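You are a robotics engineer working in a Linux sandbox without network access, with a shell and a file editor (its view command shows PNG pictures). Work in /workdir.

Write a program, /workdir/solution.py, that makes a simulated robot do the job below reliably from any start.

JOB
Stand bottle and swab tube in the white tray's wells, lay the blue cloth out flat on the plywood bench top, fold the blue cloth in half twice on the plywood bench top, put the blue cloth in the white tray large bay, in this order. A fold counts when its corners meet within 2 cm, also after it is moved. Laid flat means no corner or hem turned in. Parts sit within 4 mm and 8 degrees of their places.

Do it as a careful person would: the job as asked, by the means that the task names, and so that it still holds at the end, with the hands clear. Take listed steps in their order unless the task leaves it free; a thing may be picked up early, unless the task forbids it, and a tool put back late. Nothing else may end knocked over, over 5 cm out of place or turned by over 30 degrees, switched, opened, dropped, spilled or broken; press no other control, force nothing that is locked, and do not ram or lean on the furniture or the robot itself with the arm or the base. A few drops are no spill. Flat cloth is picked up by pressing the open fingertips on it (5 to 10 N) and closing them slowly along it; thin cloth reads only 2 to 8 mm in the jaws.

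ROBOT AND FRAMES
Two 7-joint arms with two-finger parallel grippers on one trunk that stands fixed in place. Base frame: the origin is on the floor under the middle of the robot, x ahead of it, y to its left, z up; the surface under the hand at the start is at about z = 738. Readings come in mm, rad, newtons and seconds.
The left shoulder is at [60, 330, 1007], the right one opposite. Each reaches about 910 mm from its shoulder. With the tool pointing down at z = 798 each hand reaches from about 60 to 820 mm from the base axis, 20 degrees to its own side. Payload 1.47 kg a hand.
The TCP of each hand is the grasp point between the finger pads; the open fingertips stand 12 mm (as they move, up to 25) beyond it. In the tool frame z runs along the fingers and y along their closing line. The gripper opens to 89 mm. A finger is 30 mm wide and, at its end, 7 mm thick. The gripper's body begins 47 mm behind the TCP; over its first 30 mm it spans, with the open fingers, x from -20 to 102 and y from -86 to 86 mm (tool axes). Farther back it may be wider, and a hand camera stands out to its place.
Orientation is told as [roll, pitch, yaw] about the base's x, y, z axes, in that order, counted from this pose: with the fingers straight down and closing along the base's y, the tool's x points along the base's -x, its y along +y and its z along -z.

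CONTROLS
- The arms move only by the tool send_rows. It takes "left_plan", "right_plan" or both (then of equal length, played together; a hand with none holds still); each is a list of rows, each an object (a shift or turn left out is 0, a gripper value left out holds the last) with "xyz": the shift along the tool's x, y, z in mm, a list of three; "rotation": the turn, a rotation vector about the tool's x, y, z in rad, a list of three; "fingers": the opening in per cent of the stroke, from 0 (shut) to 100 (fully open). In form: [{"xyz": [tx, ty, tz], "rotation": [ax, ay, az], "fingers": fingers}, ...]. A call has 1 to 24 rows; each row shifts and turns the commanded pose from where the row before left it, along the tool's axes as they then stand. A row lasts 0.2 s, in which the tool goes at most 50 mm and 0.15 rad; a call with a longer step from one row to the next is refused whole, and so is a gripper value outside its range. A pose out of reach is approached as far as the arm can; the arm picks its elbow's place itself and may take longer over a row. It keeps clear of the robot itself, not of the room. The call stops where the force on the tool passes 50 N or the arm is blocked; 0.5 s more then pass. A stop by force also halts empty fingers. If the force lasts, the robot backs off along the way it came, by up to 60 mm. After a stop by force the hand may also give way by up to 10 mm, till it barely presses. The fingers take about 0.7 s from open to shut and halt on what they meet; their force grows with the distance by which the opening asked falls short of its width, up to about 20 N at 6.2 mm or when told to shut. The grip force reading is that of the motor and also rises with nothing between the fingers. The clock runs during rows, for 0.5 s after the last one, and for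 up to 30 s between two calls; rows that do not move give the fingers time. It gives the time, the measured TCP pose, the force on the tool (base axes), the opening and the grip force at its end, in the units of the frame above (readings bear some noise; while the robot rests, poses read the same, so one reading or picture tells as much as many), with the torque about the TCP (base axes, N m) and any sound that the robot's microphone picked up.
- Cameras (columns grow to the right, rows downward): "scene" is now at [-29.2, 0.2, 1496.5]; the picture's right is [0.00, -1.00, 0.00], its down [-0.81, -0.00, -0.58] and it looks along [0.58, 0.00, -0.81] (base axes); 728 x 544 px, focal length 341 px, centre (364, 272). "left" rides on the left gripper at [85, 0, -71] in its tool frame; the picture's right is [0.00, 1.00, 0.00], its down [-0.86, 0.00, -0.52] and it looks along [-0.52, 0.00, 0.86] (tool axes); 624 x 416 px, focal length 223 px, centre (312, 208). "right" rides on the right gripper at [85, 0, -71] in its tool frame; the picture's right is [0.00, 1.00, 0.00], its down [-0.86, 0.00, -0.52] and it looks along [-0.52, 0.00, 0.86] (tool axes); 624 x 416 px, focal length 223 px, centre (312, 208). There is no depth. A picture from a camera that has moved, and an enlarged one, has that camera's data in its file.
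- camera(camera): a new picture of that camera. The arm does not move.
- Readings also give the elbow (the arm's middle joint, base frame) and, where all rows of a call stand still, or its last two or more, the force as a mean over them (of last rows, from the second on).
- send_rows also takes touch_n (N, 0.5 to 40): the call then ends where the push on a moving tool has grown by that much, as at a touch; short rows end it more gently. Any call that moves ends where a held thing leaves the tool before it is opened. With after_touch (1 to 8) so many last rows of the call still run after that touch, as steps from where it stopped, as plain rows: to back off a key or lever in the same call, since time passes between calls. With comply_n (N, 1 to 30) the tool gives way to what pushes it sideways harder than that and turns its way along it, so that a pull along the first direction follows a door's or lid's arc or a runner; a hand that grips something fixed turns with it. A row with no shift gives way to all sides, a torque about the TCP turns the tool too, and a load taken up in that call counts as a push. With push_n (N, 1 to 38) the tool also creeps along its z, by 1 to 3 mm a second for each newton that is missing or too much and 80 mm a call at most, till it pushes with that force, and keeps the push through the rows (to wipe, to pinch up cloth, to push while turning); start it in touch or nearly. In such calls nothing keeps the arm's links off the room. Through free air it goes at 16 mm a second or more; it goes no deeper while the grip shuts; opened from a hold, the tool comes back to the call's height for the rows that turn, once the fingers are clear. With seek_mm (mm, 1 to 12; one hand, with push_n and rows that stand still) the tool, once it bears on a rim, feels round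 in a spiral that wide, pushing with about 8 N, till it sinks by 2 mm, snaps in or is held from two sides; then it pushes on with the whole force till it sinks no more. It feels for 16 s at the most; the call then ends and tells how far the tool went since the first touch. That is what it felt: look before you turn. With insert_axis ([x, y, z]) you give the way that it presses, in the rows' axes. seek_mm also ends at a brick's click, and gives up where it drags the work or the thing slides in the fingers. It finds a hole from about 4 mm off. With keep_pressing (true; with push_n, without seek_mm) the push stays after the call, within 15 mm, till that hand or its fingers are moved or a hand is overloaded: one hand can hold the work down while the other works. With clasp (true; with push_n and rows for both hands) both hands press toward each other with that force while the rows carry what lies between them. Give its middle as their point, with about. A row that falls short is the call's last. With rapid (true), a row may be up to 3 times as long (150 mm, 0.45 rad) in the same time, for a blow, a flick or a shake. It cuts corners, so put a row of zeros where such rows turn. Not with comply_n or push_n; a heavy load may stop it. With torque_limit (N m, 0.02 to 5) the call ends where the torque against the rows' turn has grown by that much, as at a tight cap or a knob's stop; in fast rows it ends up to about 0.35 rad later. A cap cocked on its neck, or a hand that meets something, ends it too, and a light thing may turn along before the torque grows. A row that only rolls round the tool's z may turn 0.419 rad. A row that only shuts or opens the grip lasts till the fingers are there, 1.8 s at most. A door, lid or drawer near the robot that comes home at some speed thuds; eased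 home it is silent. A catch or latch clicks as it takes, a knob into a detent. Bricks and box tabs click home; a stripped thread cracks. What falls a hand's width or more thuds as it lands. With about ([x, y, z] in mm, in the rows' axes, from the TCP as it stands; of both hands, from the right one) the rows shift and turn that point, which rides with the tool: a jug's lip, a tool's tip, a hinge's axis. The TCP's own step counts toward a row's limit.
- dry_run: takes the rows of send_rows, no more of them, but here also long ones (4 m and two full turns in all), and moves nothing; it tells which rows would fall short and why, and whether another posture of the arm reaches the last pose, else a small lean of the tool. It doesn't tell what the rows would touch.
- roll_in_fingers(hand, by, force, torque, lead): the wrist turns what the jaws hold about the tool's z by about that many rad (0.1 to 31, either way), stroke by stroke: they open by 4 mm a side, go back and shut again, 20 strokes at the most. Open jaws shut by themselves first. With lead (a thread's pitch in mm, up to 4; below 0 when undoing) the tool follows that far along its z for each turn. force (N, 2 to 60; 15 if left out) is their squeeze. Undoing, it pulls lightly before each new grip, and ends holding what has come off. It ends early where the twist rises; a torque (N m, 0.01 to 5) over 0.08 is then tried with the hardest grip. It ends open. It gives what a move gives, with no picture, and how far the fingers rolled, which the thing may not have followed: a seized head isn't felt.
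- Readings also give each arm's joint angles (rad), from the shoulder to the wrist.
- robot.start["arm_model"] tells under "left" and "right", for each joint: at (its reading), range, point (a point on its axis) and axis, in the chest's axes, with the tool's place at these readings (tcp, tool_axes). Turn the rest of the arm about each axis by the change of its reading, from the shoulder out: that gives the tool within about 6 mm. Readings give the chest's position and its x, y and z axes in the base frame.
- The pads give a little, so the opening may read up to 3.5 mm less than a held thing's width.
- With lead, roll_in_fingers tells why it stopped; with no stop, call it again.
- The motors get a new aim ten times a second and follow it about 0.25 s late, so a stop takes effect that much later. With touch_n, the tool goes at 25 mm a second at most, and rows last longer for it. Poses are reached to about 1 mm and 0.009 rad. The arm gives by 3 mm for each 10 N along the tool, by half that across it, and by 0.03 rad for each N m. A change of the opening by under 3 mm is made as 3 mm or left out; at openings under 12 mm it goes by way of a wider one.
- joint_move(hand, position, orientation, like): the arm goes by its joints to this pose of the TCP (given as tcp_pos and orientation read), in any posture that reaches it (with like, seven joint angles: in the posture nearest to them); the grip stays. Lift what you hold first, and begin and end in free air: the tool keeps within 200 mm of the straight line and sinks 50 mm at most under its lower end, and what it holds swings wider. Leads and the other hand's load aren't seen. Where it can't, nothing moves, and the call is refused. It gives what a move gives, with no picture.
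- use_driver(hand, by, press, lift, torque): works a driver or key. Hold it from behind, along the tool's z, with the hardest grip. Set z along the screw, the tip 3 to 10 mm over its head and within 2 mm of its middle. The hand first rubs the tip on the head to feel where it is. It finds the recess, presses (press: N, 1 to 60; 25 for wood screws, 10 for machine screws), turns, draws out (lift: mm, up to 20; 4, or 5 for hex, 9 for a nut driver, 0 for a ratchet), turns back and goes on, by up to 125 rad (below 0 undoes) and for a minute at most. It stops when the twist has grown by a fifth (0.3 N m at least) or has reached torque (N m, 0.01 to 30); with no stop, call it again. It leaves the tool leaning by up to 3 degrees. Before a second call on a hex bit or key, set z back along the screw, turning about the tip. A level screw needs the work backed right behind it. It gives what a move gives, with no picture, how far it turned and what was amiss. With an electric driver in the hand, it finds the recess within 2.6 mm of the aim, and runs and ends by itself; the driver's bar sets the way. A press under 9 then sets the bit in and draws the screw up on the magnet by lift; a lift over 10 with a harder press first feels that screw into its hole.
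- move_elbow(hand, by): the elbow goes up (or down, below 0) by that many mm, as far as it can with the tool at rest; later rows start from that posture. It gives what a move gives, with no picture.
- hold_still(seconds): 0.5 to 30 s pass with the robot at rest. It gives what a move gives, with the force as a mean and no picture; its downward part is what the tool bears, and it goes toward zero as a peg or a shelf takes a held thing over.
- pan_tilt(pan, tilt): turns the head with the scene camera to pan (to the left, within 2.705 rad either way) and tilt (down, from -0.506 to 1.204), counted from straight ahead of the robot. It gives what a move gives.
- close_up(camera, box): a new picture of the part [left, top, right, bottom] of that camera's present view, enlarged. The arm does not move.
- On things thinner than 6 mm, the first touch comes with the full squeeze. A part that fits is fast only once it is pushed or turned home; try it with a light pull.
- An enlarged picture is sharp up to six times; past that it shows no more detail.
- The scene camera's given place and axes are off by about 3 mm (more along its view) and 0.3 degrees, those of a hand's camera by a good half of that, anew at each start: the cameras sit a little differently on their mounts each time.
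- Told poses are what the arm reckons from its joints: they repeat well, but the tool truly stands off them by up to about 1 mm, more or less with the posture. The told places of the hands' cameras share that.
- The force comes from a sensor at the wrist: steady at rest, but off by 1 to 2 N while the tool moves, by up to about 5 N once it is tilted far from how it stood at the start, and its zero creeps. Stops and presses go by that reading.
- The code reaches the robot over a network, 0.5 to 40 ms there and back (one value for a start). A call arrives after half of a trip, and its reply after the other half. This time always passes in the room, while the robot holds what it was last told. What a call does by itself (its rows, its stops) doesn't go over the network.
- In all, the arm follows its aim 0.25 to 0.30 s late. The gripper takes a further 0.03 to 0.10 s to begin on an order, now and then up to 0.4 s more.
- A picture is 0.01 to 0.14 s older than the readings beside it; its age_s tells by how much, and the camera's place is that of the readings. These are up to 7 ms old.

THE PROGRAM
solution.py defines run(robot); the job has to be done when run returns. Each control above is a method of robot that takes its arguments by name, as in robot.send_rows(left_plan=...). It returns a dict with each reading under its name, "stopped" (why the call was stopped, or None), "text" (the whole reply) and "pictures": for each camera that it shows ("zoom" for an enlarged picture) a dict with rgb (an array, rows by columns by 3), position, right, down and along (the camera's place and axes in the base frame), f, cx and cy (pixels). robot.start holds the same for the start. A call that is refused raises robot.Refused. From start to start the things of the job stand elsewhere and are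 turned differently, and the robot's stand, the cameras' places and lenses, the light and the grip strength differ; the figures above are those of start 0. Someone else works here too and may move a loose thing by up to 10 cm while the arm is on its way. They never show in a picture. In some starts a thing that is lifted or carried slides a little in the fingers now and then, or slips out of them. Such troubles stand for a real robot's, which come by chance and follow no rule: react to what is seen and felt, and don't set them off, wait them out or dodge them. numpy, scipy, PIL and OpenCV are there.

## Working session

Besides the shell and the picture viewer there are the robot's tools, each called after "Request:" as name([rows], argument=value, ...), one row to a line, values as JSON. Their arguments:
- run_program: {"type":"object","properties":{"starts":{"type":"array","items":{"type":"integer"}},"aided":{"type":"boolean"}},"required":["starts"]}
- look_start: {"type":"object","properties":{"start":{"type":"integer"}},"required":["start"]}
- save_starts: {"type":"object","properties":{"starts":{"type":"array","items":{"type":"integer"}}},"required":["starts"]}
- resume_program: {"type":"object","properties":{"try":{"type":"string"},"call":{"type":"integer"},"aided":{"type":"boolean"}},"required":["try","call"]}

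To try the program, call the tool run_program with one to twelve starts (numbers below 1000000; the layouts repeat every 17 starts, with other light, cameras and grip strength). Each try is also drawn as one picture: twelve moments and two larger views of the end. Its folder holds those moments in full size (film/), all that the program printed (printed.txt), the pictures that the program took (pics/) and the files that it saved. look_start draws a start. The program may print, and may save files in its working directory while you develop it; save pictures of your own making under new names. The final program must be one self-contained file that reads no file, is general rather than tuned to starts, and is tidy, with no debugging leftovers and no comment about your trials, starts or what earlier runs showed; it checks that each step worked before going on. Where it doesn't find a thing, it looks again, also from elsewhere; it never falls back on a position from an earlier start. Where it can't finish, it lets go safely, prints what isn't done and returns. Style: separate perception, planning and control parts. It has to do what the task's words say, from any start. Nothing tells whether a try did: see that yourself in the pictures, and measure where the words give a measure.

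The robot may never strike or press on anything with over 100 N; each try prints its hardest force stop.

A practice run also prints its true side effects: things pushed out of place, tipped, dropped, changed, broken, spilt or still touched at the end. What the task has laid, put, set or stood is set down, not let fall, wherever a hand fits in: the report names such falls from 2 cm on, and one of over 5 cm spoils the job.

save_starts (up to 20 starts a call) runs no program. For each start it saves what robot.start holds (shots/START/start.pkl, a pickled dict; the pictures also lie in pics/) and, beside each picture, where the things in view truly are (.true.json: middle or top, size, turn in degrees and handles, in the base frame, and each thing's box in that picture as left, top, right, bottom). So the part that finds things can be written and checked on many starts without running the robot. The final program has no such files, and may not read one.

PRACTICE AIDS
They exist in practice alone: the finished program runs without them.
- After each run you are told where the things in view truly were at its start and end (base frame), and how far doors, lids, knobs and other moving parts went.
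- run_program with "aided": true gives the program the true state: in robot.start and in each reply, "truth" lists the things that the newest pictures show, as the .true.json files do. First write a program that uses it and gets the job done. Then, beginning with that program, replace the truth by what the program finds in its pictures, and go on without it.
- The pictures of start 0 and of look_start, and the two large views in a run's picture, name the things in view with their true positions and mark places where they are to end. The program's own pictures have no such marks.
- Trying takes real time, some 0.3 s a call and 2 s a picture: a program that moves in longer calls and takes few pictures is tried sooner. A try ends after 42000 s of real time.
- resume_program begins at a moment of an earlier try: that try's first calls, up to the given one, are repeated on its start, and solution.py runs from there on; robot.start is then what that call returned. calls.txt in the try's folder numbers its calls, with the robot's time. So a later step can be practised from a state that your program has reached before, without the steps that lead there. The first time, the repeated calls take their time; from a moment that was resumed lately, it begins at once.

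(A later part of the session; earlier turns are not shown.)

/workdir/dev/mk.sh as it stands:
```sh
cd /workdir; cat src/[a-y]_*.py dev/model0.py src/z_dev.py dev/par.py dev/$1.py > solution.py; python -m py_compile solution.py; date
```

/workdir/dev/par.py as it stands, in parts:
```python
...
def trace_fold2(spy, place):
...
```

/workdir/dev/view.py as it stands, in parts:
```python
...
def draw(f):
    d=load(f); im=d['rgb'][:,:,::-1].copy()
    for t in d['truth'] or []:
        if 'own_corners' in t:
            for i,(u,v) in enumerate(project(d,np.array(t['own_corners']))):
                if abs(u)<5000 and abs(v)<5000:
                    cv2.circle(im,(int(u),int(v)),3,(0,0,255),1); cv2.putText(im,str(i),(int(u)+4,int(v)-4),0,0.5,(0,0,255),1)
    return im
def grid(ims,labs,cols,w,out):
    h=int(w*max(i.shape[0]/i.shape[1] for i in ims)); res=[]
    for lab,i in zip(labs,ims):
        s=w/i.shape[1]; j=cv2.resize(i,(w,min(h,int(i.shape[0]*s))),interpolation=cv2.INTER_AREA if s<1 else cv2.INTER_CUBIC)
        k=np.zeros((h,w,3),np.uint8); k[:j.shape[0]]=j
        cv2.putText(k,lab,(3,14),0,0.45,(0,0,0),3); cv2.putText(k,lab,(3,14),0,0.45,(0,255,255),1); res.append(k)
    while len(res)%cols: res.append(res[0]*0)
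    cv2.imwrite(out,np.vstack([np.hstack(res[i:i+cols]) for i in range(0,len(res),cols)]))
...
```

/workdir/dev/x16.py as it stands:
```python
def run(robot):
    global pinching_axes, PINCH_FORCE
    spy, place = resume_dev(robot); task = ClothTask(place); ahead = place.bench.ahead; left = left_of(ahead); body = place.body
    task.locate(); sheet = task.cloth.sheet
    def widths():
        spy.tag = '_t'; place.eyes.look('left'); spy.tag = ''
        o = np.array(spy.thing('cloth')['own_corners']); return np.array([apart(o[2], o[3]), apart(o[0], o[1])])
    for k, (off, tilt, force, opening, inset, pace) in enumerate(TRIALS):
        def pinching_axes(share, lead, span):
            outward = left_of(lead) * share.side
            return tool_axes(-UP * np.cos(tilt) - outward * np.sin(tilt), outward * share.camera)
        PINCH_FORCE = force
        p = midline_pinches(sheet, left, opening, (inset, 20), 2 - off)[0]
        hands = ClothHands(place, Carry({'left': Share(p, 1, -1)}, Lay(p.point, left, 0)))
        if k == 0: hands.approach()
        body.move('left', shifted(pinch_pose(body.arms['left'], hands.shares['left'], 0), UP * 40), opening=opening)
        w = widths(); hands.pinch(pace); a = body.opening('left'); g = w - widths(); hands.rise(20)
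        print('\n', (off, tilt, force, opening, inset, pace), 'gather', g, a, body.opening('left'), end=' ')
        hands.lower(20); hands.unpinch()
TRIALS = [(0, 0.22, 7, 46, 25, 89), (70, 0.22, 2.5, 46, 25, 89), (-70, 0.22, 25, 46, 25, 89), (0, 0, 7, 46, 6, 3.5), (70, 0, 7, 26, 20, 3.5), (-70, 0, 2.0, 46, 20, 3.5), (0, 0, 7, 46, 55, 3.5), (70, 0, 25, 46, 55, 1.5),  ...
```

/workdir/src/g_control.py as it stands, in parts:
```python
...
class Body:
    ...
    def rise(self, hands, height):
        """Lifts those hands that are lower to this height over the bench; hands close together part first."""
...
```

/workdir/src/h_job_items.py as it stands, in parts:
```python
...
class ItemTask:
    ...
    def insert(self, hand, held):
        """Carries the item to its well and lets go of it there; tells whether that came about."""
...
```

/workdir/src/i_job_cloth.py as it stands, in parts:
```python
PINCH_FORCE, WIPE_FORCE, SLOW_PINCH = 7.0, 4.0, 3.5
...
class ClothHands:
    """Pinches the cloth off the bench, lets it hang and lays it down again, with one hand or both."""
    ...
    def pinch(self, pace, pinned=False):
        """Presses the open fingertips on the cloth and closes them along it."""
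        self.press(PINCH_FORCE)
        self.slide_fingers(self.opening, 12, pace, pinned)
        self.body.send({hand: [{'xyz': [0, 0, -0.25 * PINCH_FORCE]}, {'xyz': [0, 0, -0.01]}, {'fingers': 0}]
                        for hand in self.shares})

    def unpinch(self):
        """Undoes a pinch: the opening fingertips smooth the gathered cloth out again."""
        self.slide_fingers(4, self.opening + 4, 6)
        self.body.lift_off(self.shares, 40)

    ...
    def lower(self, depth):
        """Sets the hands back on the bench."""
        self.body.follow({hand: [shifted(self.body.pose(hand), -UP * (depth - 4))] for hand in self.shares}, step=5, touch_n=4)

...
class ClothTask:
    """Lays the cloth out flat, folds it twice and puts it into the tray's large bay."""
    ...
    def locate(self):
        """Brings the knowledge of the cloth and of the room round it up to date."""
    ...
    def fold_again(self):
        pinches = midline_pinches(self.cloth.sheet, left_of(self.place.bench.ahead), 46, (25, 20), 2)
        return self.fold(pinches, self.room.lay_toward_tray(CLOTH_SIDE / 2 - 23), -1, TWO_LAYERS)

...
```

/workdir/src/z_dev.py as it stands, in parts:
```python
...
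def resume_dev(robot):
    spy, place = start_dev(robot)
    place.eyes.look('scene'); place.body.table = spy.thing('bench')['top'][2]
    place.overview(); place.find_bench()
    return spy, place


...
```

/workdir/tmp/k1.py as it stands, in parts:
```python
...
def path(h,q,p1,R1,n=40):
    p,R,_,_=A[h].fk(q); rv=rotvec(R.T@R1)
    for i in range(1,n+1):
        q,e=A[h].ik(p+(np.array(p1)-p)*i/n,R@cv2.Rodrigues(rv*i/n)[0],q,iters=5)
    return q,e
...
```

```bash
cd /workdir; ls runs/053_start2 runs/053_start2/* | head -60; cat dev/view.py
```

```text
runs/053_start2/calls.txt
runs/053_start2/film.png
runs/053_start2/log.txt
runs/053_start2/printed.txt
runs/053_start2/snap001_scene.pkl
runs/053_start2/snap002_scene.pkl
runs/053_start2/snap003_scene.pkl
runs/053_start2/snap004_scene.pkl
runs/053_start2/snap005_scene.pkl
runs/053_start2/snap006_left_t.pkl
runs/053_start2/snap007_left_t.pkl
runs/053_start2/snap008_left_t.pkl
runs/053_start2/snap009_left_t.pkl
runs/053_start2/snap010_scene.pkl
runs/053_start2/snap011_left_t.pkl
runs/053_start2/snap012_left_t.pkl
runs/053_start2/snap013_left_t.pkl
runs/053_start2/snap014_left_t.pkl
runs/053_start2/snap015_scene.pkl
runs/053_start2/snap016_left_t.pkl
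runs/053_start2/snap017_left_t.pkl
runs/053_start2/snap018_left_t.pkl
runs/053_start2/snap019_left_t.pkl
runs/053_start2/snap020_scene.pkl
runs/053_start2/solution.py

runs/053_start2:
calls.txt
film
film.png
log.txt
pics
printed.txt
snap001_scene.pkl
snap002_scene.pkl
snap003_scene.pkl
snap004_scene.pkl
snap005_scene.pkl
snap006_left_t.pkl
snap007_left_t.pkl
snap008_left_t.pkl
snap009_left_t.pkl
snap010_scene.pkl
snap011_left_t.pkl
snap012_left_t.pkl
snap013_left_t.pkl
snap014_left_t.pkl
snap015_scene.pkl
snap016_left_t.pkl
snap017_left_t.pkl
snap018_left_t.pkl
snap019_left_t.pkl
snap020_scene.pkl
solution.py

runs/053_start2/film:
00_505s.png
01_510s.png
02_510s.png
03_510s.png
import sys, glob, pickle, cv2, numpy as np, os
def load(f):
    d=pickle.load(open(f,'rb')); d['rgb']=cv2.imdecode(d['rgb'],1)[:,:,::-1].copy(); return d
def project(pic, P):
    d = np.atleast_2d(P) - pic['position']; z = d @ pic['along']
    return np.column_stack([pic['cx'] + pic['f'] * (d @ pic['right']) / z, pic['cy'] + pic['f'] * (d @ pic['down']) / z])
def draw(f):
    d=load(f); im=d['rgb'][:,:,::-1].copy()
    for t in d['truth'] or []:
        if 'own_corners' in t:
            for i,(u,v) in enumerate(project(d,np.array(t['own_corners']))):
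                if abs(u)<5000 and abs(v)<5000:
                    cv2.circle(im,(int(u),int(v)),3,(0,0,255),1); cv2.putText(im,str(i),(int(u)+4,int(v)-4),0,0.5,(0,0,255),1)
    return im
def grid(ims,labs,cols,w,out):
    h=int(w*max(i.shape[0]/i.shape[1] for i in ims)); res=[]
    for lab,i in zip(labs,ims):
        s=w/i.shape[1]; j=cv2.resize(i,(w,min(h,int(i.shape[0]*s))),interpolation=cv2.INTER_AREA if s<1 else cv2.INTER_CUBIC)
        k=np.zeros((h,w,3),np.uint8); k[:j.shape[0]]=j
        cv2.putText(k,lab,(3,14),0,0.45,(0,0,0),3); cv2.putText(k,lab,(3,14),0,0.45,(0,255,255),1); res.append(k)
    while len(res)%cols: res.append(res[0]*0)
    cv2.imwrite(out,np.vstack([np.hstack(res[i:i+cols]) for i in range(0,len(res),cols)]))
if __name__=='__main__':
    cols,w=int(sys.argv[1]),int(sys.argv[2])
    fs=sys.argv[3:] or sorted(glob.glob(sorted(glob.glob('runs/*'))[-1]+'/**/snap*.pkl',recursive=True))
    grid([draw(f) for f in fs],[f.split('/')[1][:3]+' '+os.path.basename(f)[4:-4] for f in fs],cols,w,'tmp/a.png')
```

```bash
cd /workdir; r=runs/053_start2; python dev/view.py 4 380 $r/snap00[679]* $r/snap010* $r/snap01[1245]* $r/snap01[679]* $r/snap020*
```

```text
(no output)
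```

View /workdir/tmp/a.png

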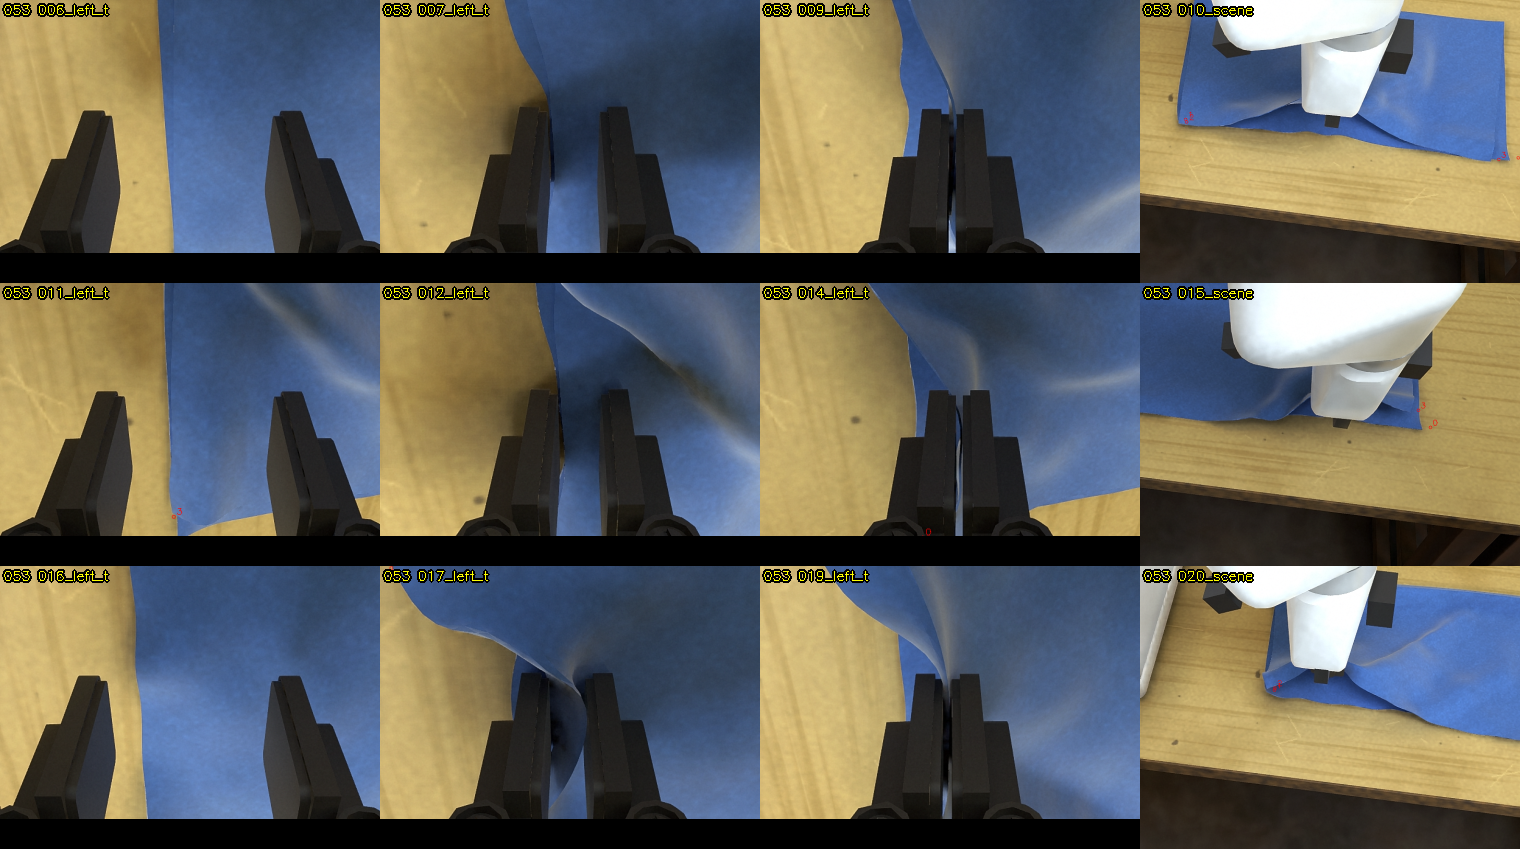

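```bash
cd /workdir; for r in runs/04[4-9]_* runs/051_*; do echo "== $r"; grep -a -o "^[A-Z_, ]* = .*" $r/solution.py | tail -2 | cut -c1-150; head -c 1300 $r/printed.txt; echo; done 2>/dev/null | head -150
```

```text
== runs/044_start2
FOLDING_ATTEMPTS = 2
SPREADING_MOVES = 12
50 G1 (-2 8) (-10 14) fold2 un(l2.3) o 3.2 3.6 e-1 e6 27 G2=31 stow o 4.0 26 G3=17 
== runs/045_start2
FOLDING_ATTEMPTS = 2
SPREADING_MOVES = 12
50 G1 (-2 8) (-10 14) fold2 G1 (-4 3) (5 16) un(l2.0) G1 (-4 3) (1 11) G1 (-4 4) (2 13) o 2.9 3.6 e-17 un(l2.9 r3.6) G1 (-5 6) (2 10) 42 
== runs/046_start2
SPREADING_MOVES = 12
MOST_LOPSIDED = 40
50 G1 (-2 8) (-10 14) fold2 G1 (-4 3) (4 14) [2.9, 3.6] [2.3, 3.6] e-8 e3 @1 (27 -90 -38) (49 -80 -46) (39 -0 4) @3 (7 -93 -35) (30 -74 -43) (20 -7 2) @5 (47 -72 7) (60 -62 20) (2 -1 8) @7 (50 -74 0) (52 -71 5) (0 -3 1) @8 (44 -78 0) (46 -76 6) (-1 -3 1) 29 G2=89 
== runs/047_start2
SPREADING_MOVES = 12
MOST_LOPSIDED = 40
50 G1 (-2 8) (-10 14) fold2 G1 (-3 3) (5 15) [2.3, 3.6] G1 (9 -11) (10 21) [2.3, 3.6] G1 (15 -20) (18 37) [2.3, 3.6] G1 (19 -31) (28 61) [2.9, 3.6] e-16 e8 @1 (-21 -123 -76) (-4 -110 -86) (35 -17 -8) @3 (83 -115 -13) (93 -116 8) (8 -10 2) @5 (92 -109 0) (97 -111 7) (9 -10 2) @7 (94 -108 0) (98 -110 8) (10 -10 2) @8 (83 -118 0) (87 -121 7) (9 -12 3) 30 G2=148 
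== runs/048_start9
SPREADING_MOVES = 12
MOST_LOPSIDED = 40
53 G1 (-1 -23) (36 16) fold2 G1 (-0 -27) (41 15) [3.1, 2.1] G1 (1 -27) (43 10) [2.9, 2.3] G1 (-0 -28) (43 11) [2.9, 2.9] [2.9, 2.9] e2 e0 @1 (25 2 -27) (37 -49 -37) (25 -3 -25) @3 (25 -1 0) (42 -49 0) (32 -4 0) @5 (25 -1 0) (41 -49 0) (32 -3 0) @7 (25 -1 0) (41 -48 0) (32 -4 0) @8 (24 -2 -1) (32 -45 -1) (24 -0 0) 27 G2=55 
== runs/049_start2
        PINCH_FORCE = force
TRIALS = [(0, 0, 7, 46, 25, 3.5), (83, 0, 7, 46, 25, 3.5), (-83, 0, 7, 46, 25, 3.5), (0, 0.22, 7, 46, 25, 3.5), (83, 0.22, 7, 46, 25, 3.5), (-83, 0.22
50 run 
 (0, 0, 7, 46, 25, 3.5) gather [46.  13.6] 2.3 2.3 un(l2.3) 
 (83, 0, 7, 46, 25, 3.5) gather [22.   9.3] 2.0 2.0 un(l2.0) 
 (-83, 0, 7, 46, 25, 3.5) gather [21.8  6.8] 2.3 2.3 un(l2.3) 
 (0, 0.22, 7, 46, 25, 3.5) gather [32.8 35.7] 4.0 3.6 un(l4.0) 
 (83, 0.22, 7, 46, 25, 3.5) gather [16.   3.3] 2.3 2.3 un(l2.3) 
 (-83, 0.22, 7, 46, 25, 3.5) gather [17.6  1.4] 2.0 2.0 un(l2.0) 
 (0, 0, 7, 46, 25, 3.5) gather [32.8 33. ] 4.3 4.3 un(l4.3) 
 (83, 0, 7, 46, 25, 3.5) gather [12.   2.3] 2.3 2.0 un(l2.0) 
 (-83, 0, 7, 46, 25, 3.5) gather [13.8  1. ] 2.3 2.3 un(l2.3) 
== runs/051_start2
FORCE, DRAG, ROWS = 6, 13, 6
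MOST_LOPSIDED = 99
50 fold2 e-3 e5 31 G2=95 reach before top [-167.  171.] bottom [-175.  156.] [46.1, 46.1]
 reach pinch top [-149.  153.] bottom [-159.  150.] [2.3, 2.9]
 reach lifted top [-136.  138.] bottom [-155.  140.] [2.3, 2.9]
 offsets (42 -79 0) (46 -75 5) (-1 5 0)
```

```bash
cd /workdir; for r in runs/050_*; do echo "== $r"; grep -a ">> reach\|>> offsets\|say G1" $r/log.txt | head -6 | cut -c7-; done
```

```text
== runs/050_start0
say G1 (0 -2) (-0 2)
reach before top [-164.  164.] bottom [-166.  166.] [45.4, 46.4]
reach pinch top [-148.  135.] bottom [-158.  156.] [2.6, 3.8]
reach unpinch top [-157.  136.] bottom [-164.  157.] [49.9, 3.8]
reach pinch top [-148.  125.] bottom [-153.  147.] [6.1, 3.8]
reach lifted top [-132.  105.] bottom [-137.  130.] [3.8, 3.8]
== runs/050_start16
say G1 (-2 3) (-5 9)
reach before top [-160.  169.] bottom [-169.  166.] [46.1, 46.4]
reach pinch top [-143.  146.] bottom [-162.  154.] [2.0, 3.6]
reach unpinch top [-153.  154.] bottom [-168.  157.] [50.0, 3.6]
reach pinch top [-134.  122.] bottom [-166.  121.] [3.2, 3.6]
reach lifted top [-117.  114.] bottom [-150.  115.] [2.9, 3.6]
== runs/050_start18
say G1 (-0 -2) (2 1)
reach before top [-167.  167.] bottom [-168.  169.] [46.1, 46.4]
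reach pinch top [-147.  147.] bottom [-157.  157.] [2.0, 2.9]
reach unpinch top [-156.  157.] bottom [-165.  163.] [49.9, 2.9]
reach pinch top [-127.  146.] bottom [-164.  161.] [3.5, 2.9]
reach unpinch top [-134.  156.] bottom [-170.  163.] [49.6, 2.9]
== runs/050_start19
say G1 (8 18) (-16 18)
reach before top [-157.  177.] bottom [-175.  159.] [46.1, 46.4]
reach pinch top [-133.  143.] bottom [-154.  140.] [3.5, 3.5]
reach lifted top [-112.  131.] bottom [-134.  128.] [3.5, 3.5]
reach unpinch top [-112.  158.] bottom [-130.  147.] [49.9, 50.4]
== runs/050_start22
say G1 (-0 -6) (-1 -6)
reach before top [-168.  167.] bottom [-162.  173.] [46.4, 46.4]
reach pinch top [-150.  133.] bottom [-145.  149.] [2.7, 3.0]
reach lifted top [-136.  121.] bottom [-134.  135.] [2.7, 2.7]
offsets (22 -11 0) (19 -13 1) (19 -10 2)
offsets (14 -7 0) (12 -10 2) (11 -10 3)
== runs/050_start27
say G1 (0 -4) (2 -5)
reach before top [-167.  167.] bottom [-163.  172.] [45.6, 46.4]
reach pinch top [-149.  145.] bottom [-146.  150.] [3.6, 4.0]
reach lifted top [-135.  129.] bottom [-132.  134.] [3.6, 3.6]
offsets (6 -3 0) (10 -1 0) (11 1 0)
offsets (3 -3 1) (5 2 1) (5 3 2)
== runs/050_start28
say G1 (-2 3) (4 3)
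reach before top [-165.  168.] bottom [-168.  165.] [46.1, 46.4]
reach pinch top [-150.  147.] bottom [-154.  144.] [3.8, 4.5]
reach lifted top [-136.  132.] bottom [-139.  129.] [3.8, 4.5]
offsets (2 -6 0) (9 -1 2) (7 -4 7)
offsets (-0 -6 1) (5 -1 3) (4 -5 8)
== runs/050_start29
say G1 (1 1) (1 1)
reach before top [-166.  168.] bottom [-167.  167.] [46.4, 46.1]
reach pinch top [-152.  149.] bottom [-165.  151.] [2.0, 3.5]
reach unpinch top [-165.  153.] bottom [-171.  155.] [49.9, 3.5]
reach pinch top [-140.  124.] bottom [-151.  144.] [2.3, 3.5]
reach unpinch top [-154.  142.] bottom [-164.  153.] [50.5, 3.5]
== runs/050_start3
say G1 (-2 3) (-1 6)
reach before top [-164.  168.] bottom [-170.  164.] [46.2, 46.2]
reach pinch top [-145.  148.] bottom [-161.  155.] [2.0, 2.0]
reach unpinch top [-158.  156.] bottom [-172.  160.] [50.3, 49.6]
reach pinch top [-146.  145.] bottom [-156.  155.] [2.0, 3.1]
reach unpinch top [-149.  157.] bottom [-159.  166.] [49.6, 3.1]
== runs/050_start7
say G1 (2 3) (7 -2)
reach before top [-161.  176.] bottom [-159.  173.] [46.4, 46.0]
reach pinch top [-137.  154.] bottom [-141.  151.] [6.8, 3.6]
reach unpinch top [-152.  165.] bottom [-155.  162.] [50.4, 3.6]
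reach pinch top [-113.  149.] bottom [-146.  146.] [3.6, 3.6]
reach lifted top [-98. 136.] bottom [-130.  134.] [3.6, 3.6]
== runs/050_start8
say G1 (-1 10) (-16 12)
reach before top [-158.  176.] bottom [-168.  164.] [46.4, 46.4]
reach pinch top [-134.  147.] bottom [-149.  146.] [3.1, 3.6]
reach lifted top [-115.  129.] bottom [-133.  127.] [3.1, 3.6]
offsets (3 2 3) (6 2 5) (-9 6 3)
offsets (3 2 3) (6 2 5) (-10 5 3)
== runs/050_start9
say G1 (3 -1) (-7 -5)
reach before top [-165.  168.] bottom [-160.  169.] [46.3, 46.3]
reach pinch top [-146.  127.] bottom [-141.  148.] [2.3, 3.9]
reach unpinch top [-153.  126.] bottom [-148.  147.] [49.9, 3.9]
reach pinch top [-147.  130.] bottom [-143.  150.] [2.9, 3.9]
reach unpinch top [-145.  129.] bottom [-142.  148.] [50.4, 3.9]
```

```bash
cd /workdir; python - <<'E'
s=open('dev/x16.py').read()
s=s[:s.index('TRIALS = [')]+'''TRIALS = [(0, 0.24, 16, 40, 25, 3.5), (85, 0.24, 25, 40, 25, 7), (-85, 0.45, 10, 40, 25, 3.5)]
'''
s=s.replace("        hands.lower(20); hands.unpinch()","        if k < len(TRIALS) - 1: PINCH_FORCE = 5; hands.lower(20); hands.unpinch()")
open('dev/x16.py','w').write(s)
E
sh dev/mk.sh x16
```

```text
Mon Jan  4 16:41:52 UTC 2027
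```

Request:
resume_program(try="035_start2", call=271, aided=true)

```text
start 2: the program ran to its end; ended at 573 s after 42 calls; force stops 0; side effects: screen cloth is still touched; picture: runs/054_start2/film.png
truly, at the start (base frame, mm): orange cleaner bottle middle [427.0, -161.0, 760.0], turned -85.0 degrees; green swab tube middle [424.0, -218.0, 754.0], turned -91.0 degrees; blue cloth middle [579.0, -156.0, 762.0], its own corners [[704.0, -212.0, 742.0], [654.0, -131.0, 742.0], [504.0, -99.0, 742.0], [529.0, -219.0, 753.0]], 28% lying open; plywood bench top top [659.0, 296.0, 742.0], turned -86.0 degrees; white tray large bay top [421.0, 378.0, 745.0], turned -86.0 degrees; white cleaning tray middle [457.0, 381.0, 756.0], turned -86.0 degrees
truly, at the end (base frame, mm): orange cleaner bottle middle [561.0, 439.0, 804.0], turned -54.0 degrees; green swab tube middle [569.0, 336.0, 785.0], turned -62.0 degrees; blue cloth middle [424.0, -2.0, 745.0], its own corners [[362.0, -175.0, 748.0], [328.0, 139.0, 749.0], [332.0, 145.0, 749.0], [354.0, -125.0, 742.0]], 47% lying open; plywood bench top top [659.0, 296.0, 742.0], turned -86.0 degrees; white tray large bay top [421.0, 378.0, 745.0], turned -86.0 degrees
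50 run 
 (0, 0.24, 16, 40, 25, 3.5) gather [42.9 38.9] 2.9 2.3 un(l2.3) 
 (85, 0.24, 25, 40, 25, 7) gather [19.9 15.3] 2.3 2.3 un(l2.3) 
 (-85, 0.45, 10, 40, 25, 3.5) gather [25.2 -5.3] 2.0 2.0
```

```bash
cd /workdir; r=runs/054_start2; ls $r/*.pkl | tr '\n' ' '; grep -a -A1 "push_n" $r/log.txt | grep -a " left" | cut -c1-90; python - <<'E'
import sys; sys.path.insert(0,'dev')
from view import *
fs=sorted(glob.glob('runs/054_start2/snap*_t.pkl'))
grid([draw(f)[60:330,110:515] for f in fs],[f[-14:] for f in fs],3,500,'tmp/a.png')
E
```

```text
runs/054_start2/act005.pkl runs/054_start2/snap001_scene.pkl runs/054_start2/snap002_scene.pkl runs/054_start2/snap003_scene.pkl runs/054_start2/snap004_scene.pkl runs/054_start2/snap005_scene.pkl runs/054_start2/snap006_left_t.pkl runs/054_start2/snap007_left_t.pkl runs/054_start2/snap008_left_t.pkl runs/054_start2/snap009_left_t.pkl runs/054_start2/snap010_left_t.pkl runs/054_start2/snap011_left_t.pkl        left [378.3, -1.5, 770.1] F [-3.7, 2.0, 17.1] o 40.9 2.8 q [0.3, 0.3, 0.6, 2.4, -0.
       left [380.0, -3.4, 770.9] F [0.1, -1.3, 15.0] o 11.2 2.2 q [0.3, 0.3, 0.6, 2.4, -0.
       left [377.8, 0.5, 769.4] F [-0.8, -0.5, 4.3] o 43.9 0.1 q [0.3, 0.3, 0.6, 2.4, -0.8
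       left [374.6, 83.5, 769.5] F [-3.7, 2.7, 25.6] o 41.6 5.3 q [0.1, 0.2, 0.5, 2.6, -0.
       left [376.8, 82.7, 771.0] F [-0.4, 1.3, 24.2] o 10.8 1.3 q [0.1, 0.2, 0.5, 2.6, -0.
       left [371.6, 85.9, 770.0] F [-0.6, 0.4, 3.7] o 43.6 0.1 q [0.1, 0.1, 0.5, 2.6, -0.8
       left [378.6, -85.7, 771.6] F [-2.3, 1.5, 11.1] o 40.3 1.7 q [0.5, 0.5, 0.6, 2.1, -1
       left [380.2, -83.8, 772.6] F [-1.1, 3.0, 11.6] o 11.2 1.4 q [0.5, 0.5, 0.6, 2.1, -1
```

View /workdir/tmp/a.png

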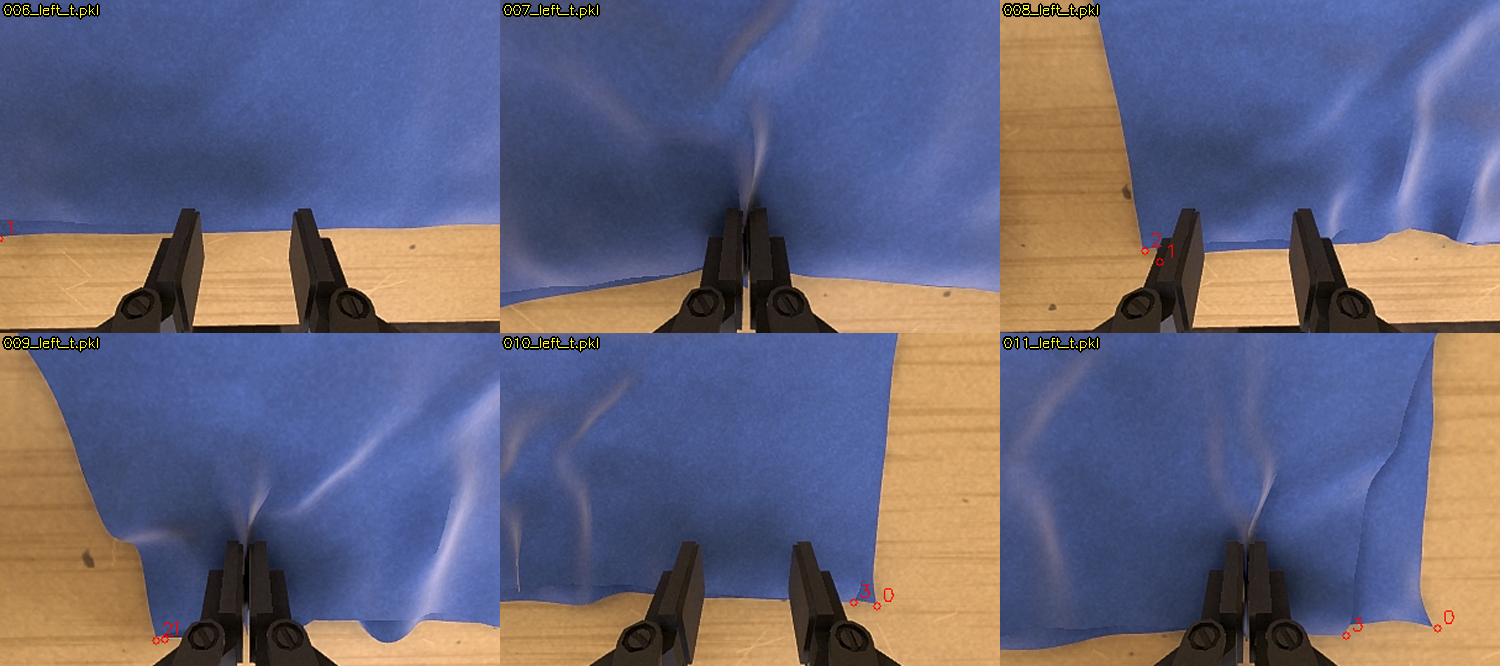

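```bash
cd /workdir; cat > dev/x19.py <<'E'
def run(robot):
    global PINCH_FORCE
    spy, place = resume_dev(robot); task = ClothTask(place); ahead = place.bench.ahead
    spy.layer = np.array([0.0, 0.01, 1.02, 1.03]); PINCH_FORCE = FORCE
    def take_hold(self, *a):
        self.pinch(PACE); self.rise(20); return True
    ClothHands.take_hold = take_hold
    trace_fold2(spy, place)
    task.locate(); task.fold_again()
    print(*[l[6:] for l in open('log.txt') if '>> reach' in l or '>> offsets' in l or '>> course' in l])
FORCE, PACE = 20, 5
MOST_LOPSIDED = 99
E
sh dev/mk.sh x19
```

```text
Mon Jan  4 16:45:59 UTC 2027
```

Request:
resume_program(try="035_start2", call=271, aided=true)

```text
start 2: the program ran to its end; ended at 551 s after 39 calls; force stops 0; side effects: none; picture: runs/055_start2/film.png
truly, at the start (base frame, mm): orange cleaner bottle middle [427.0, -161.0, 760.0], turned -85.0 degrees; green swab tube middle [424.0, -218.0, 754.0], turned -91.0 degrees; blue cloth middle [579.0, -156.0, 762.0], its own corners [[704.0, -212.0, 742.0], [654.0, -131.0, 742.0], [504.0, -99.0, 742.0], [529.0, -219.0, 753.0]], 28% lying open; plywood bench top top [659.0, 296.0, 742.0], turned -86.0 degrees; white tray large bay top [421.0, 378.0, 745.0], turned -86.0 degrees; white cleaning tray middle [457.0, 381.0, 756.0], turned -86.0 degrees
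truly, at the end (base frame, mm): orange cleaner bottle middle [561.0, 439.0, 804.0], turned -54.0 degrees; green swab tube middle [569.0, 336.0, 785.0], turned -62.0 degrees; blue cloth middle [441.0, 97.0, 744.0], its own corners [[381.0, -3.0, 748.0], [386.0, 1.0, 742.0], [381.0, 11.0, 742.0], [377.0, 7.0, 744.0]], 27% lying open; plywood bench top top [659.0, 296.0, 742.0], turned -86.0 degrees; white tray large bay top [421.0, 378.0, 745.0], turned -86.0 degrees; white cleaning tray middle [457.0, 380.0, 756.0], turned -86.0 degrees
50 fold2 e2 e16 27 G2=15 reach before top [-167.  171.] bottom [-175.  156.] [46.1, 46.1]
 reach pinch top [-149.  142.] bottom [-159.  129.] [2.3, 2.9]
 reach lifted top [-135.  139.] bottom [-146.  128.] [2.0, 2.9]
 course @1 (-1 -8 -7) (21 3 -13) (35 7 8)
 course @3 (12 -3 0) (15 3 6) (5 5 2)
 course @7 (11 -3 0) (14 3 6) (4 5 2)
 course @8 (11 -4 0) (15 1 6) (5 4 2)
 offsets (10 -4 0) (14 1 6) (4 4 2)
```

```bash
cd /workdir; r=runs/055_start2; ls $r/*.pkl | tr '\n' ' ' | sed "s#$r/##g"; python dev/view.py 3 500 $r/snap01[01]_* $(ls $r/snap*scene.pkl | tail -1)
```

```text
act005.pkl snap001_scene.pkl snap002_scene.pkl snap003_scene.pkl snap004_scene.pkl snap005_scene.pkl snap006_left.pkl snap007_right.pkl snap008_left_t.pkl snap009_left_t.pkl snap010_left.pkl snap011_right.pkl snap012_left_t.pkl snap013_right.pkl snap014_right.pkl snap015_right.pkl snap016_right.pkl snap017_scene.pkl snap018_scene.pkl 
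```

View /workdir/tmp/a.png

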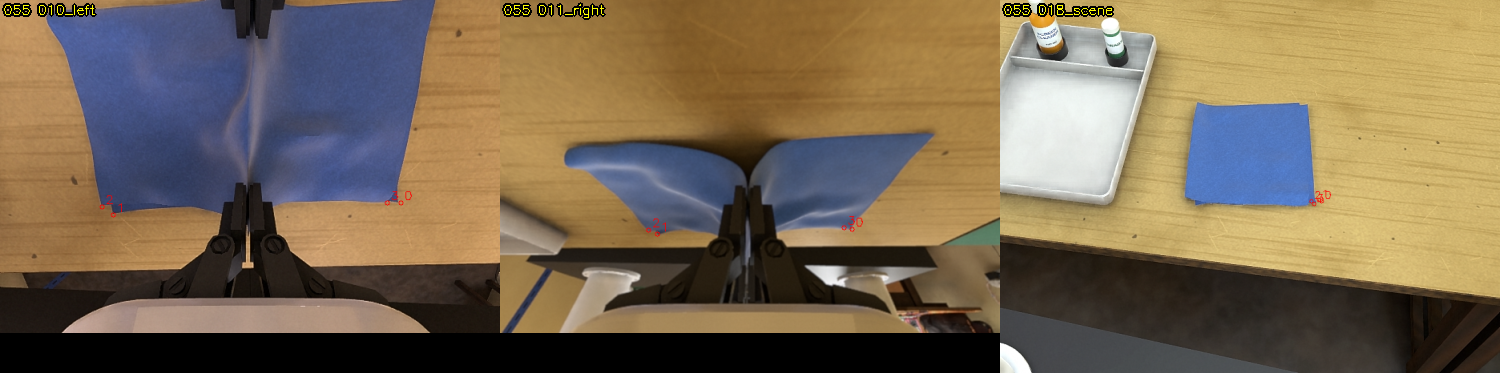

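```bash
cd /workdir; cat src/h_job_items.py; for r in runs/050_start16 runs/050_start18 runs/050_start19 runs/050_start3; do cat $r/printed.txt; echo; done
```

```text
# ======================================================================================
# The job
# ======================================================================================

def note(*words):
    """Progress and findings, for whoever watches the robot."""
    print(*words)


class Workplace:
    """What is known of the bench and the tray; kept up to date from the head camera."""

    def __init__(self, robot):
        self.body = Body(robot)
        self.eyes = Eyes(robot, self.body)
        self.bench = self.tray = None

    def overview(self):
        """A look at the whole bench with the hands out of the way."""
        self.body.park('left', 'right')
        z = self.body.table
        reach = [[x, y, z] for x in (300, 860) for y in (-480, 560)]
        for points in (reach, None, reach):
            view = self.eyes.look('scene', points)
            tray = find_tray(view, z)
            if tray is not None:
                self.tray = tray
                return view
        if self.tray is None:
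            raise Failure('the tray is not in sight')
        return view

    def survey(self):
        """Finds bench and tray, feels the bench's height and checks the hand cameras."""
        body = self.body
        view = self.overview()
        self.find_bench()
        spot = free_spot(view, self.bench, self.tray.place(0, -250), 80)
        heights = []
        for hand in SIDE:
            pose = Pose(spot + UP * 120, tool_axes(-UP, -SIDE[hand] * left_of(AHEAD)))
            body.prepare(hand, [pose])
            body.move(hand, shifted(pose, UP * 60), pose, opening=0, settle=2)
            self.eyes.calibrate(hand)
            body.move(hand, shifted(pose, -UP * (100 - fingertip(0))), step=30)
            if body.touch_down(hand, 42):
                heights.append(body.pose(hand).p[2] - fingertip(0))
            body.park(hand)
        if not heights:
            raise Failure('the bench top could not be felt')
        body.table = min(heights) if np.ptp(heights) > 4 else float(np.mean(heights))
        self.overview()
        self.find_bench()

    def find_bench(self):
        for _ in range(3):
            self.bench = find_bench(self.eyes.look('scene'), self.body.table, self.tray)
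            if self.bench is not None:
                return
        raise Failure('the edges of the plywood top are not in sight')

    def on_bench(self, point):
        ahead, left = self.bench.coordinates(point)
        return -10 < ahead < 750 and -60 < left < 1150


class ItemTask:
    """Stands the bottle or the swab tube in its well."""

    def __init__(self, place, kind):
        self.place, self.body, self.eyes, self.kind = place, place.body, place.eyes, kind
        self.scale, self.uncovered = 1.0, 0

    def locate(self):
        view = self.place.overview()
        for _ in range(2):
            item = find_item(view, self.kind, self.body.table, self.place.tray, self.place.on_bench, self.scale)
            if item is not None:
                return view, item
            view = self.eyes.look('scene')
        return view, self.search_by_hand()

    def search_by_hand(self):
        """Looks down on the bench and into the tray with the hand cameras."""
        for hand, point in (('left', self.place.tray.centre), ('right', self.place.bench.place(250, 250))):
            pose = self.body.arms[hand].staging(Pose(point, tool_axes(-UP, AHEAD)), self.body.table + TRAVEL_HEIGHT)
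            self.body.prepare(hand, [pose])
            self.body.move(hand, pose, opening=STROKE, settle=1)
            item = find_item(self.eyes.look(hand), self.kind, self.body.table, self.place.tray,
                             self.place.on_bench, self.scale)
            self.body.park(hand)
            if item is not None:
                return item
        return None

    def is_seated(self, item):
        return item is not None and is_upright(item) and apart(item.foot, self.place.tray.well(self.kind)) < 13

    def run(self):
        for _ in range(12):
            view, item = self.locate()
            if self.is_seated(item):
                return True
            try:
                if item is None:
                    note(f'The {self.kind.name} is not in sight.')
                elif is_upright(item):
                    self.move_to_well(item)
                elif not self.uncover(view, item):
                    self.stand_up(view, item)
            except Slip as slip:
                note(f'The {self.kind.name} slipped.')
                self.give_up_hold(*slip.args)
        return self.is_seated(self.locate()[1])

    def uncover(self, view, item):
        """Draws the cloth off the item's cap if it lies over it; tells whether there was need."""
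        cap = item.foot + item.axis * (self.kind.length * item.scale - 8) + UP * 5
        if self.uncovered >= 2 or not cloth_over(view, cap, 6):
            return False
        self.uncovered += 1
        body, place = self.body, self.place
        point = at_height(cap + item.axis * 58, body.table + 4)
        hand = min(SIDE, key=lambda h: apart(point, body.arms[h].shoulder))
        R = tool_axes(-UP, item.axis)
        poses = [reaching(body.arms[hand], point + item.axis * along + UP * up, R, R[:, 1])
                 for along, up in ((0, 200), (0, 70), (0, 0), (10, 12), (100, 16), (100, 70))]
        body.prepare(hand, poses)
        body.move(hand, *poses[:2], opening=56)
        body.move(hand, poses[2], step=5, touch_n=4)
        body.grip([hand], 0)
        body.move(hand, *poses[3:5], step=15)
        body.grip([hand], 50)
        body.move(hand, poses[5])
        return True

    def look_closer(self, hand, item):
        """Finds the item again with the camera of the hand that hovers over it."""
        view = self.eyes.look(hand, cube(middle_of(item, self.kind), 0.5 * self.kind.length + 10))
        return refine_item(view, self.kind, item)

    def width(self):
        return 2 * self.kind.radius * self.scale

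    def grips_body(self, hand):
        return abs(self.body.opening(hand) + 1 - self.width()) < 4.5

    def take(self, hand, item, grasp, clearance):
        """Lowers the open hand on an item and shuts it; the item in the tool's axes, or None."""
        body = self.body
        body.move(hand, shifted(grasp, UP * clearance), step=20)
        stopped = body.move(hand, grasp, step=5, touch_n=6)
        if stopped and body.pose(hand).p[2] > grasp.p[2] + 4:
            return None
        body.grip([hand], 0)
        if not self.grips_body(hand):
            body.grip([hand], self.width() + 16)
            return None
        held = in_tool(item, body.pose(hand))
        return held._replace(foot=held.foot * [1, 0, 1], axis=unit(held.axis * [1, 0, 1]))

    def carry(self, hand, *poses, **options):
        if has_slipped(self.body.move(hand, *poses, **options)) or not self.grips_body(hand):
            raise Slip(hand)

    def give_up_hold(self, hand):
        """Lowers what the fingers may still have caught, and opens them."""
        if self.body.opening(hand) > 4:
            self.body.touch_down(hand, 55, 2.5)
        self.let_go(hand)

    def check_hold(self, hand, held):
        """The item's place in the hand, taken from a picture if it has clearly swung or slid sideways."""
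        tool = self.body.pose(hand)
        item = in_base(held, tool)
        middle, reach = middle_of(item, self.kind), 0.5 * self.kind.length + 15
        seen = ItemMatcher(self.eyes.look(hand, cube(middle, reach - 15)), self.kind, middle, reach).held(item, tool)
        shift, swing = seen.foot - item.foot, norm(seen.axis - item.axis)
        seen = seen._replace(foot=seen.foot - seen.axis * (shift @ seen.axis))
        slid = norm(seen.foot - item.foot) > 4.5 or swing > 0.1
        return in_tool(seen, tool) if slid and seen.score > 0.3 and norm(shift) < 28 and swing < 0.45 else held

    def set_down(self, hand, held, spot):
        """Stands the held item on the bench and opens the hand."""
        self.carry(hand, carrying(held, spot + UP * 24, UP, level(self.body.pose(hand).R[:, 1])), step=5, touch_n=5)
        self.body.touch_down(hand, 50)
        self.let_go(hand)

    def let_go(self, hand):
        self.body.send({hand: [{'fingers': 100 * (self.width() + extra) / STROKE} for extra in (6, 22)]})

    def stand_up(self, view, item):
        """Takes the lying item, turns it upright and stands it beside the tray."""
        body, kind, place = self.body, self.kind, self.place
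        spot = free_spot(view, place.bench, place.tray.place(30, -225), 75)
        by_tray = min(place.tray.distance(item.foot + item.axis * along) for along in (50, 110)) < 45
        plan = None if by_tray else plan_uprighting(body.arms, kind, item, spot, body.table)
        if plan is None:
            return self.lay_handier(view, item)
        hand, hover = plan.hand, plan.poses[0]
        body.prepare(hand, plan.poses)
        body.move(hand, body.arms[hand].staging(hover, body.table + 200), hover, opening=2 * kind.radius + 17, settle=1)
        item = self.look_closer(hand, item)
        if item is None:
            return
        self.scale = float(np.clip(item.scale, 0.95, 1.05))
        held = self.take(hand, item, side_grasp(kind, item), 45)
        if held is None:
            return
        poses = uprighting_poses(kind, held, body.pose(hand), spot, plan.toward)
        self.carry(hand, poses[0], step=15)
        self.carry(hand, *poses[1:], step=30, settle=1)
        self.set_down(hand, self.check_hold(hand, held), spot)
        body.move(hand, shifted(body.pose(hand), UP * 45 - plan.toward * 60), step=25)

    def lay_handier(self, view, item):
        """Moves an item that lies awkwardly to where it can be stood up."""
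        body, kind, bench = self.body, self.kind, self.place.bench
        spot, axis = free_spot(view, bench, bench.place(130, 330), 85), -left_of(bench.ahead)
        plan = plan_relaying(body.arms, kind, item, spot, axis)
        if plan is None:
            raise Failure(f'the {kind.name} lies out of reach')
        hand, camera = plan
        grasp = waist_grasp(kind, item, camera)
        hover = shifted(grasp, UP * 90)
        body.prepare(hand, [hover, grasp] + relaying_poses(grasp, camera, spot, axis))
        body.move(hand, body.arms[hand].staging(hover, body.table + 200), hover, opening=2 * kind.radius + 17, settle=1)
        item = self.look_closer(hand, item)
        if item is not None and self.take(hand, item, waist_grasp(kind, item, camera), 50) is not None:
            self.carry(hand, *relaying_poses(body.pose(hand), camera, spot, axis), step=25)
            body.touch_down(hand, 55)
            self.let_go(hand)

    def move_to_well(self, item):
        """Takes the standing item from above and lowers it into its well."""
        body, kind, tray = self.body, self.kind, self.place.tray
        camera_side = -left_of(tray.ahead)
        clearance = (kind.length - kind.top_grip) * self.scale + 32
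        grasp = top_grasp(kind, item, camera_side)
        hover = shifted(grasp, UP * (clearance + 25))
        over_well = shifted(grasp, tray.well(kind) - item.foot + UP * 50)
        hand = min(SIDE, key=lambda h: body.arms[h].best_start([hover, grasp, over_well])[1] + (h == 'right'))
        body.prepare(hand, [hover, grasp, over_well])
        body.move(hand, body.arms[hand].staging(hover, body.table + 240), hover, opening=self.width() + 34, settle=1)
        item = self.look_closer(hand, item)
        held = item and self.take(hand, item, top_grasp(kind, item, camera_side), clearance)
        if held is None:
            return
        if not self.insert(hand, held):
            held = self.check_hold(hand, held)
            pose = carrying(held, at_height(item.foot, body.table + 48), UP, level(body.pose(hand).R[:, 1]))
            self.carry(hand, Pose(at_height(body.pose(hand).p, pose.p[2]), pose.R), pose, step=25)
            self.set_down(hand, held, item.foot)
        body.move(hand, shifted(body.pose(hand), UP * clearance), step=20)

    def insert(self, hand, held):
        """Carries the item to its well and lets go of it there; tells whether that came about."""
        body, kind, tray = self.body, self.kind, self.place.tray
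        closing, well = level(body.pose(hand).R[:, 1]), tray.well(kind)

        def over(point, height):
            return carrying(held, at_height(point, body.table + height), UP, closing)

        def height():
            return body.pose(hand).p[2] - over(well, TRAY_FLOOR).p[2]

        for _ in range(2):
            self.carry(hand, over(in_base(held, body.pose(hand)).foot, 48), step=15)
            self.carry(hand, over(well - tray.ahead * 62, 48), step=30, settle=2)
            well = find_well(self.eyes.look(hand, cube(well + UP * 15, 45)), kind, well, tray.scale)
            if well is None:
                return False
            held = self.check_hold(hand, held)
            self.carry(hand, over(well, 48), over(well, WELL_TOP + 15), step=20, settle=1)
            body.touch_down(hand, WELL_TOP + 30, 2.5)
            first_touch = height()
            if first_touch > 14 and self.grips_body(hand):
                body.send({hand: [{}, {}]}, push_n=6, seek_mm=6)
            if height() < max(14, first_touch - 12) or not self.grips_body(hand):
                self.let_go(hand)
                return True
        return False
REFUSED 28 s 36 p 63 s 66 p 79 D 89 p 84 D 89 p 89 D 93 p 97 D 98 b8 b3 98 b1 b5 98 z11 diag 468 464 fold1 un(l0.7) o 2.0 2.3 e2 e-2 51 G1 (-2 3) (-5 9) fold2 un(l2.0) o 2.9 3.6 e-24 e-5 28 G2=59 [789] AGAIN s 25 s 58 s 70 p un(r0.4 l2.3) 67 p 64 p 60 p 59 p 56 p 62 p 69 p 70 p 84 the cloth could not be laid flat

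[71] Bslip 26 s 42 p 75 p 81 D 81 p 88 88 p 97 D 100 b3 b3 100 b1 b0 100 z2 diag 474 475 fold1 un(r1.2) o 2.0 2.3 e3 e-4 52 G1 (-0 -2) (2 1) fold2 un(l2.0) un(l2.0) un(l9.6) o 3.2 2.9 e-3 e-4 28 G2=28 stow o 3.2 27 G3=36 [692] AGAIN the cloth lies out of reach

unc 25 s 33 p 61 p 95 D 99 b1 b6 99 b5 b4 99 z1 diag 475 467 fold1 o 1.9 2.4 e13 e-6 52 G1 (8 18) (-16 18) fold2 o 3.5 3.5 e1 e67 un(l3.5 r3.5) 44 [455] AGAIN p 43 p 46 p 45 p 53 p 53 p 93 D 98 b5 b4 98 b6 b1 98 z8 diag 472 462 fold1 [806] MOVED 98 [811] AGAIN False

unc 26 s 34 p 47 p 76 p 98 D 99 b2 b6 99 b4 b2 100 z3 diag 471 466 fold1 o 2.4 2.4 e-4 e-5 51 G1 (-2 3) (-1 6) fold2 un(l2.0 r2.0) un(l2.0) o 3.1 3.1 e-1 e-20 27 G2=23 stow o 3.1 27 G3=11 True
```

```bash
cd /workdir; grep -n "^def \|^class \|^[A-Z_, ]* = " src/b_perception.py; sed -n '/^class Tray/,/^def /p' src/b_perception.py
```

```text
9:BOTTLE = Kind('bottle', 'orange', 119.0, 18.2,
12:TUBE = Kind('swab tube', 'green', 80.0, 12.5,
15:TRAY_LENGTH, TRAY_WIDTH, TRAY_HEIGHT, TRAY_FLOOR = 300.0, 222.0, 29.0, 4.0
16:WELL_AHEAD, WELL_ASIDE, WELL_TOP, WELL_WALL, BAY_BEHIND = 110.0, 51.0, 24.0, 2.8, 37.0
17:NOMINAL_TABLE = 738.0
20:CIRCLE = np.array([heading(a) for a in np.linspace(0, 2 * np.pi, 24, endpoint=False)])
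23:class Tray(namedtuple('Tray', 'centre ahead scale')):
46:class Bench(namedtuple('Bench', 'corner ahead')):
57:def ramp(value, width):
61:class View:
141:def cube(centre, half):
145:class Plan:
164:def blobs(mask, smallest):
170:def disc(size):
174:def paint(image, pixels, value):
180:def climb(score, start, steps, rounds=2):
191:class ItemMatcher:
255:def middle_of(item, kind):
259:def is_upright(item):
263:def find_item(view, kind, table, tray, allowed, scale=1.0):
288:def refine_item(view, kind, item):
299:def find_tray(view, table):
341:def find_well(view, kind, guess, scale):
363:def find_bench(view, table, tray):
389:FINGERTIP_ROUNDING = 1.75
392:def fingertip_error(view, tool):
407:def free_spot(view, bench, wish, clearance):
418:def cloth_over(view, point, reach):
class Tray(namedtuple('Tray', 'centre ahead scale')):
    """The tray; `ahead` points from its large bay toward its wells."""

    def place(self, ahead, aside):
        return self.centre + self.scale * (ahead * self.ahead + aside * left_of(self.ahead))

    def well(self, kind):
        return self.place(WELL_AHEAD, WELL_ASIDE * kind.well_side)

    def bay(self):
        return self.place(-BAY_BEHIND, 0)

    def outline(self):
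        return np.array([self.place(a * (TRAY_LENGTH / 2 - 12) + 12 * c[0], b * (TRAY_WIDTH / 2 - 12) + 12 * c[1])
                         for a, b in itertools.product((-1, 1), repeat=2) for c in CIRCLE[::2]])

    def distance(self, p):
        """How far a point lies outside the tray, seen from above; below zero inside."""
        d = np.asarray(p) - self.centre
        out = np.abs([d @ self.ahead, d @ left_of(self.ahead)]) - self.scale * np.array([TRAY_LENGTH, TRAY_WIDTH]) / 2
        return norm(np.maximum(out, 0)) + min(out.max(), 0)


class Bench(namedtuple('Bench', 'corner ahead')):
    """The plywood top, by its front right corner and the direction away from its front edge."""

    def place(self, ahead, left):
        return self.corner + ahead * self.ahead + left * left_of(self.ahead)

    def coordinates(self, p):
        d = np.asarray(p) - self.corner
        return d @ self.ahead, d @ left_of(self.ahead)


def ramp(value, width):
```

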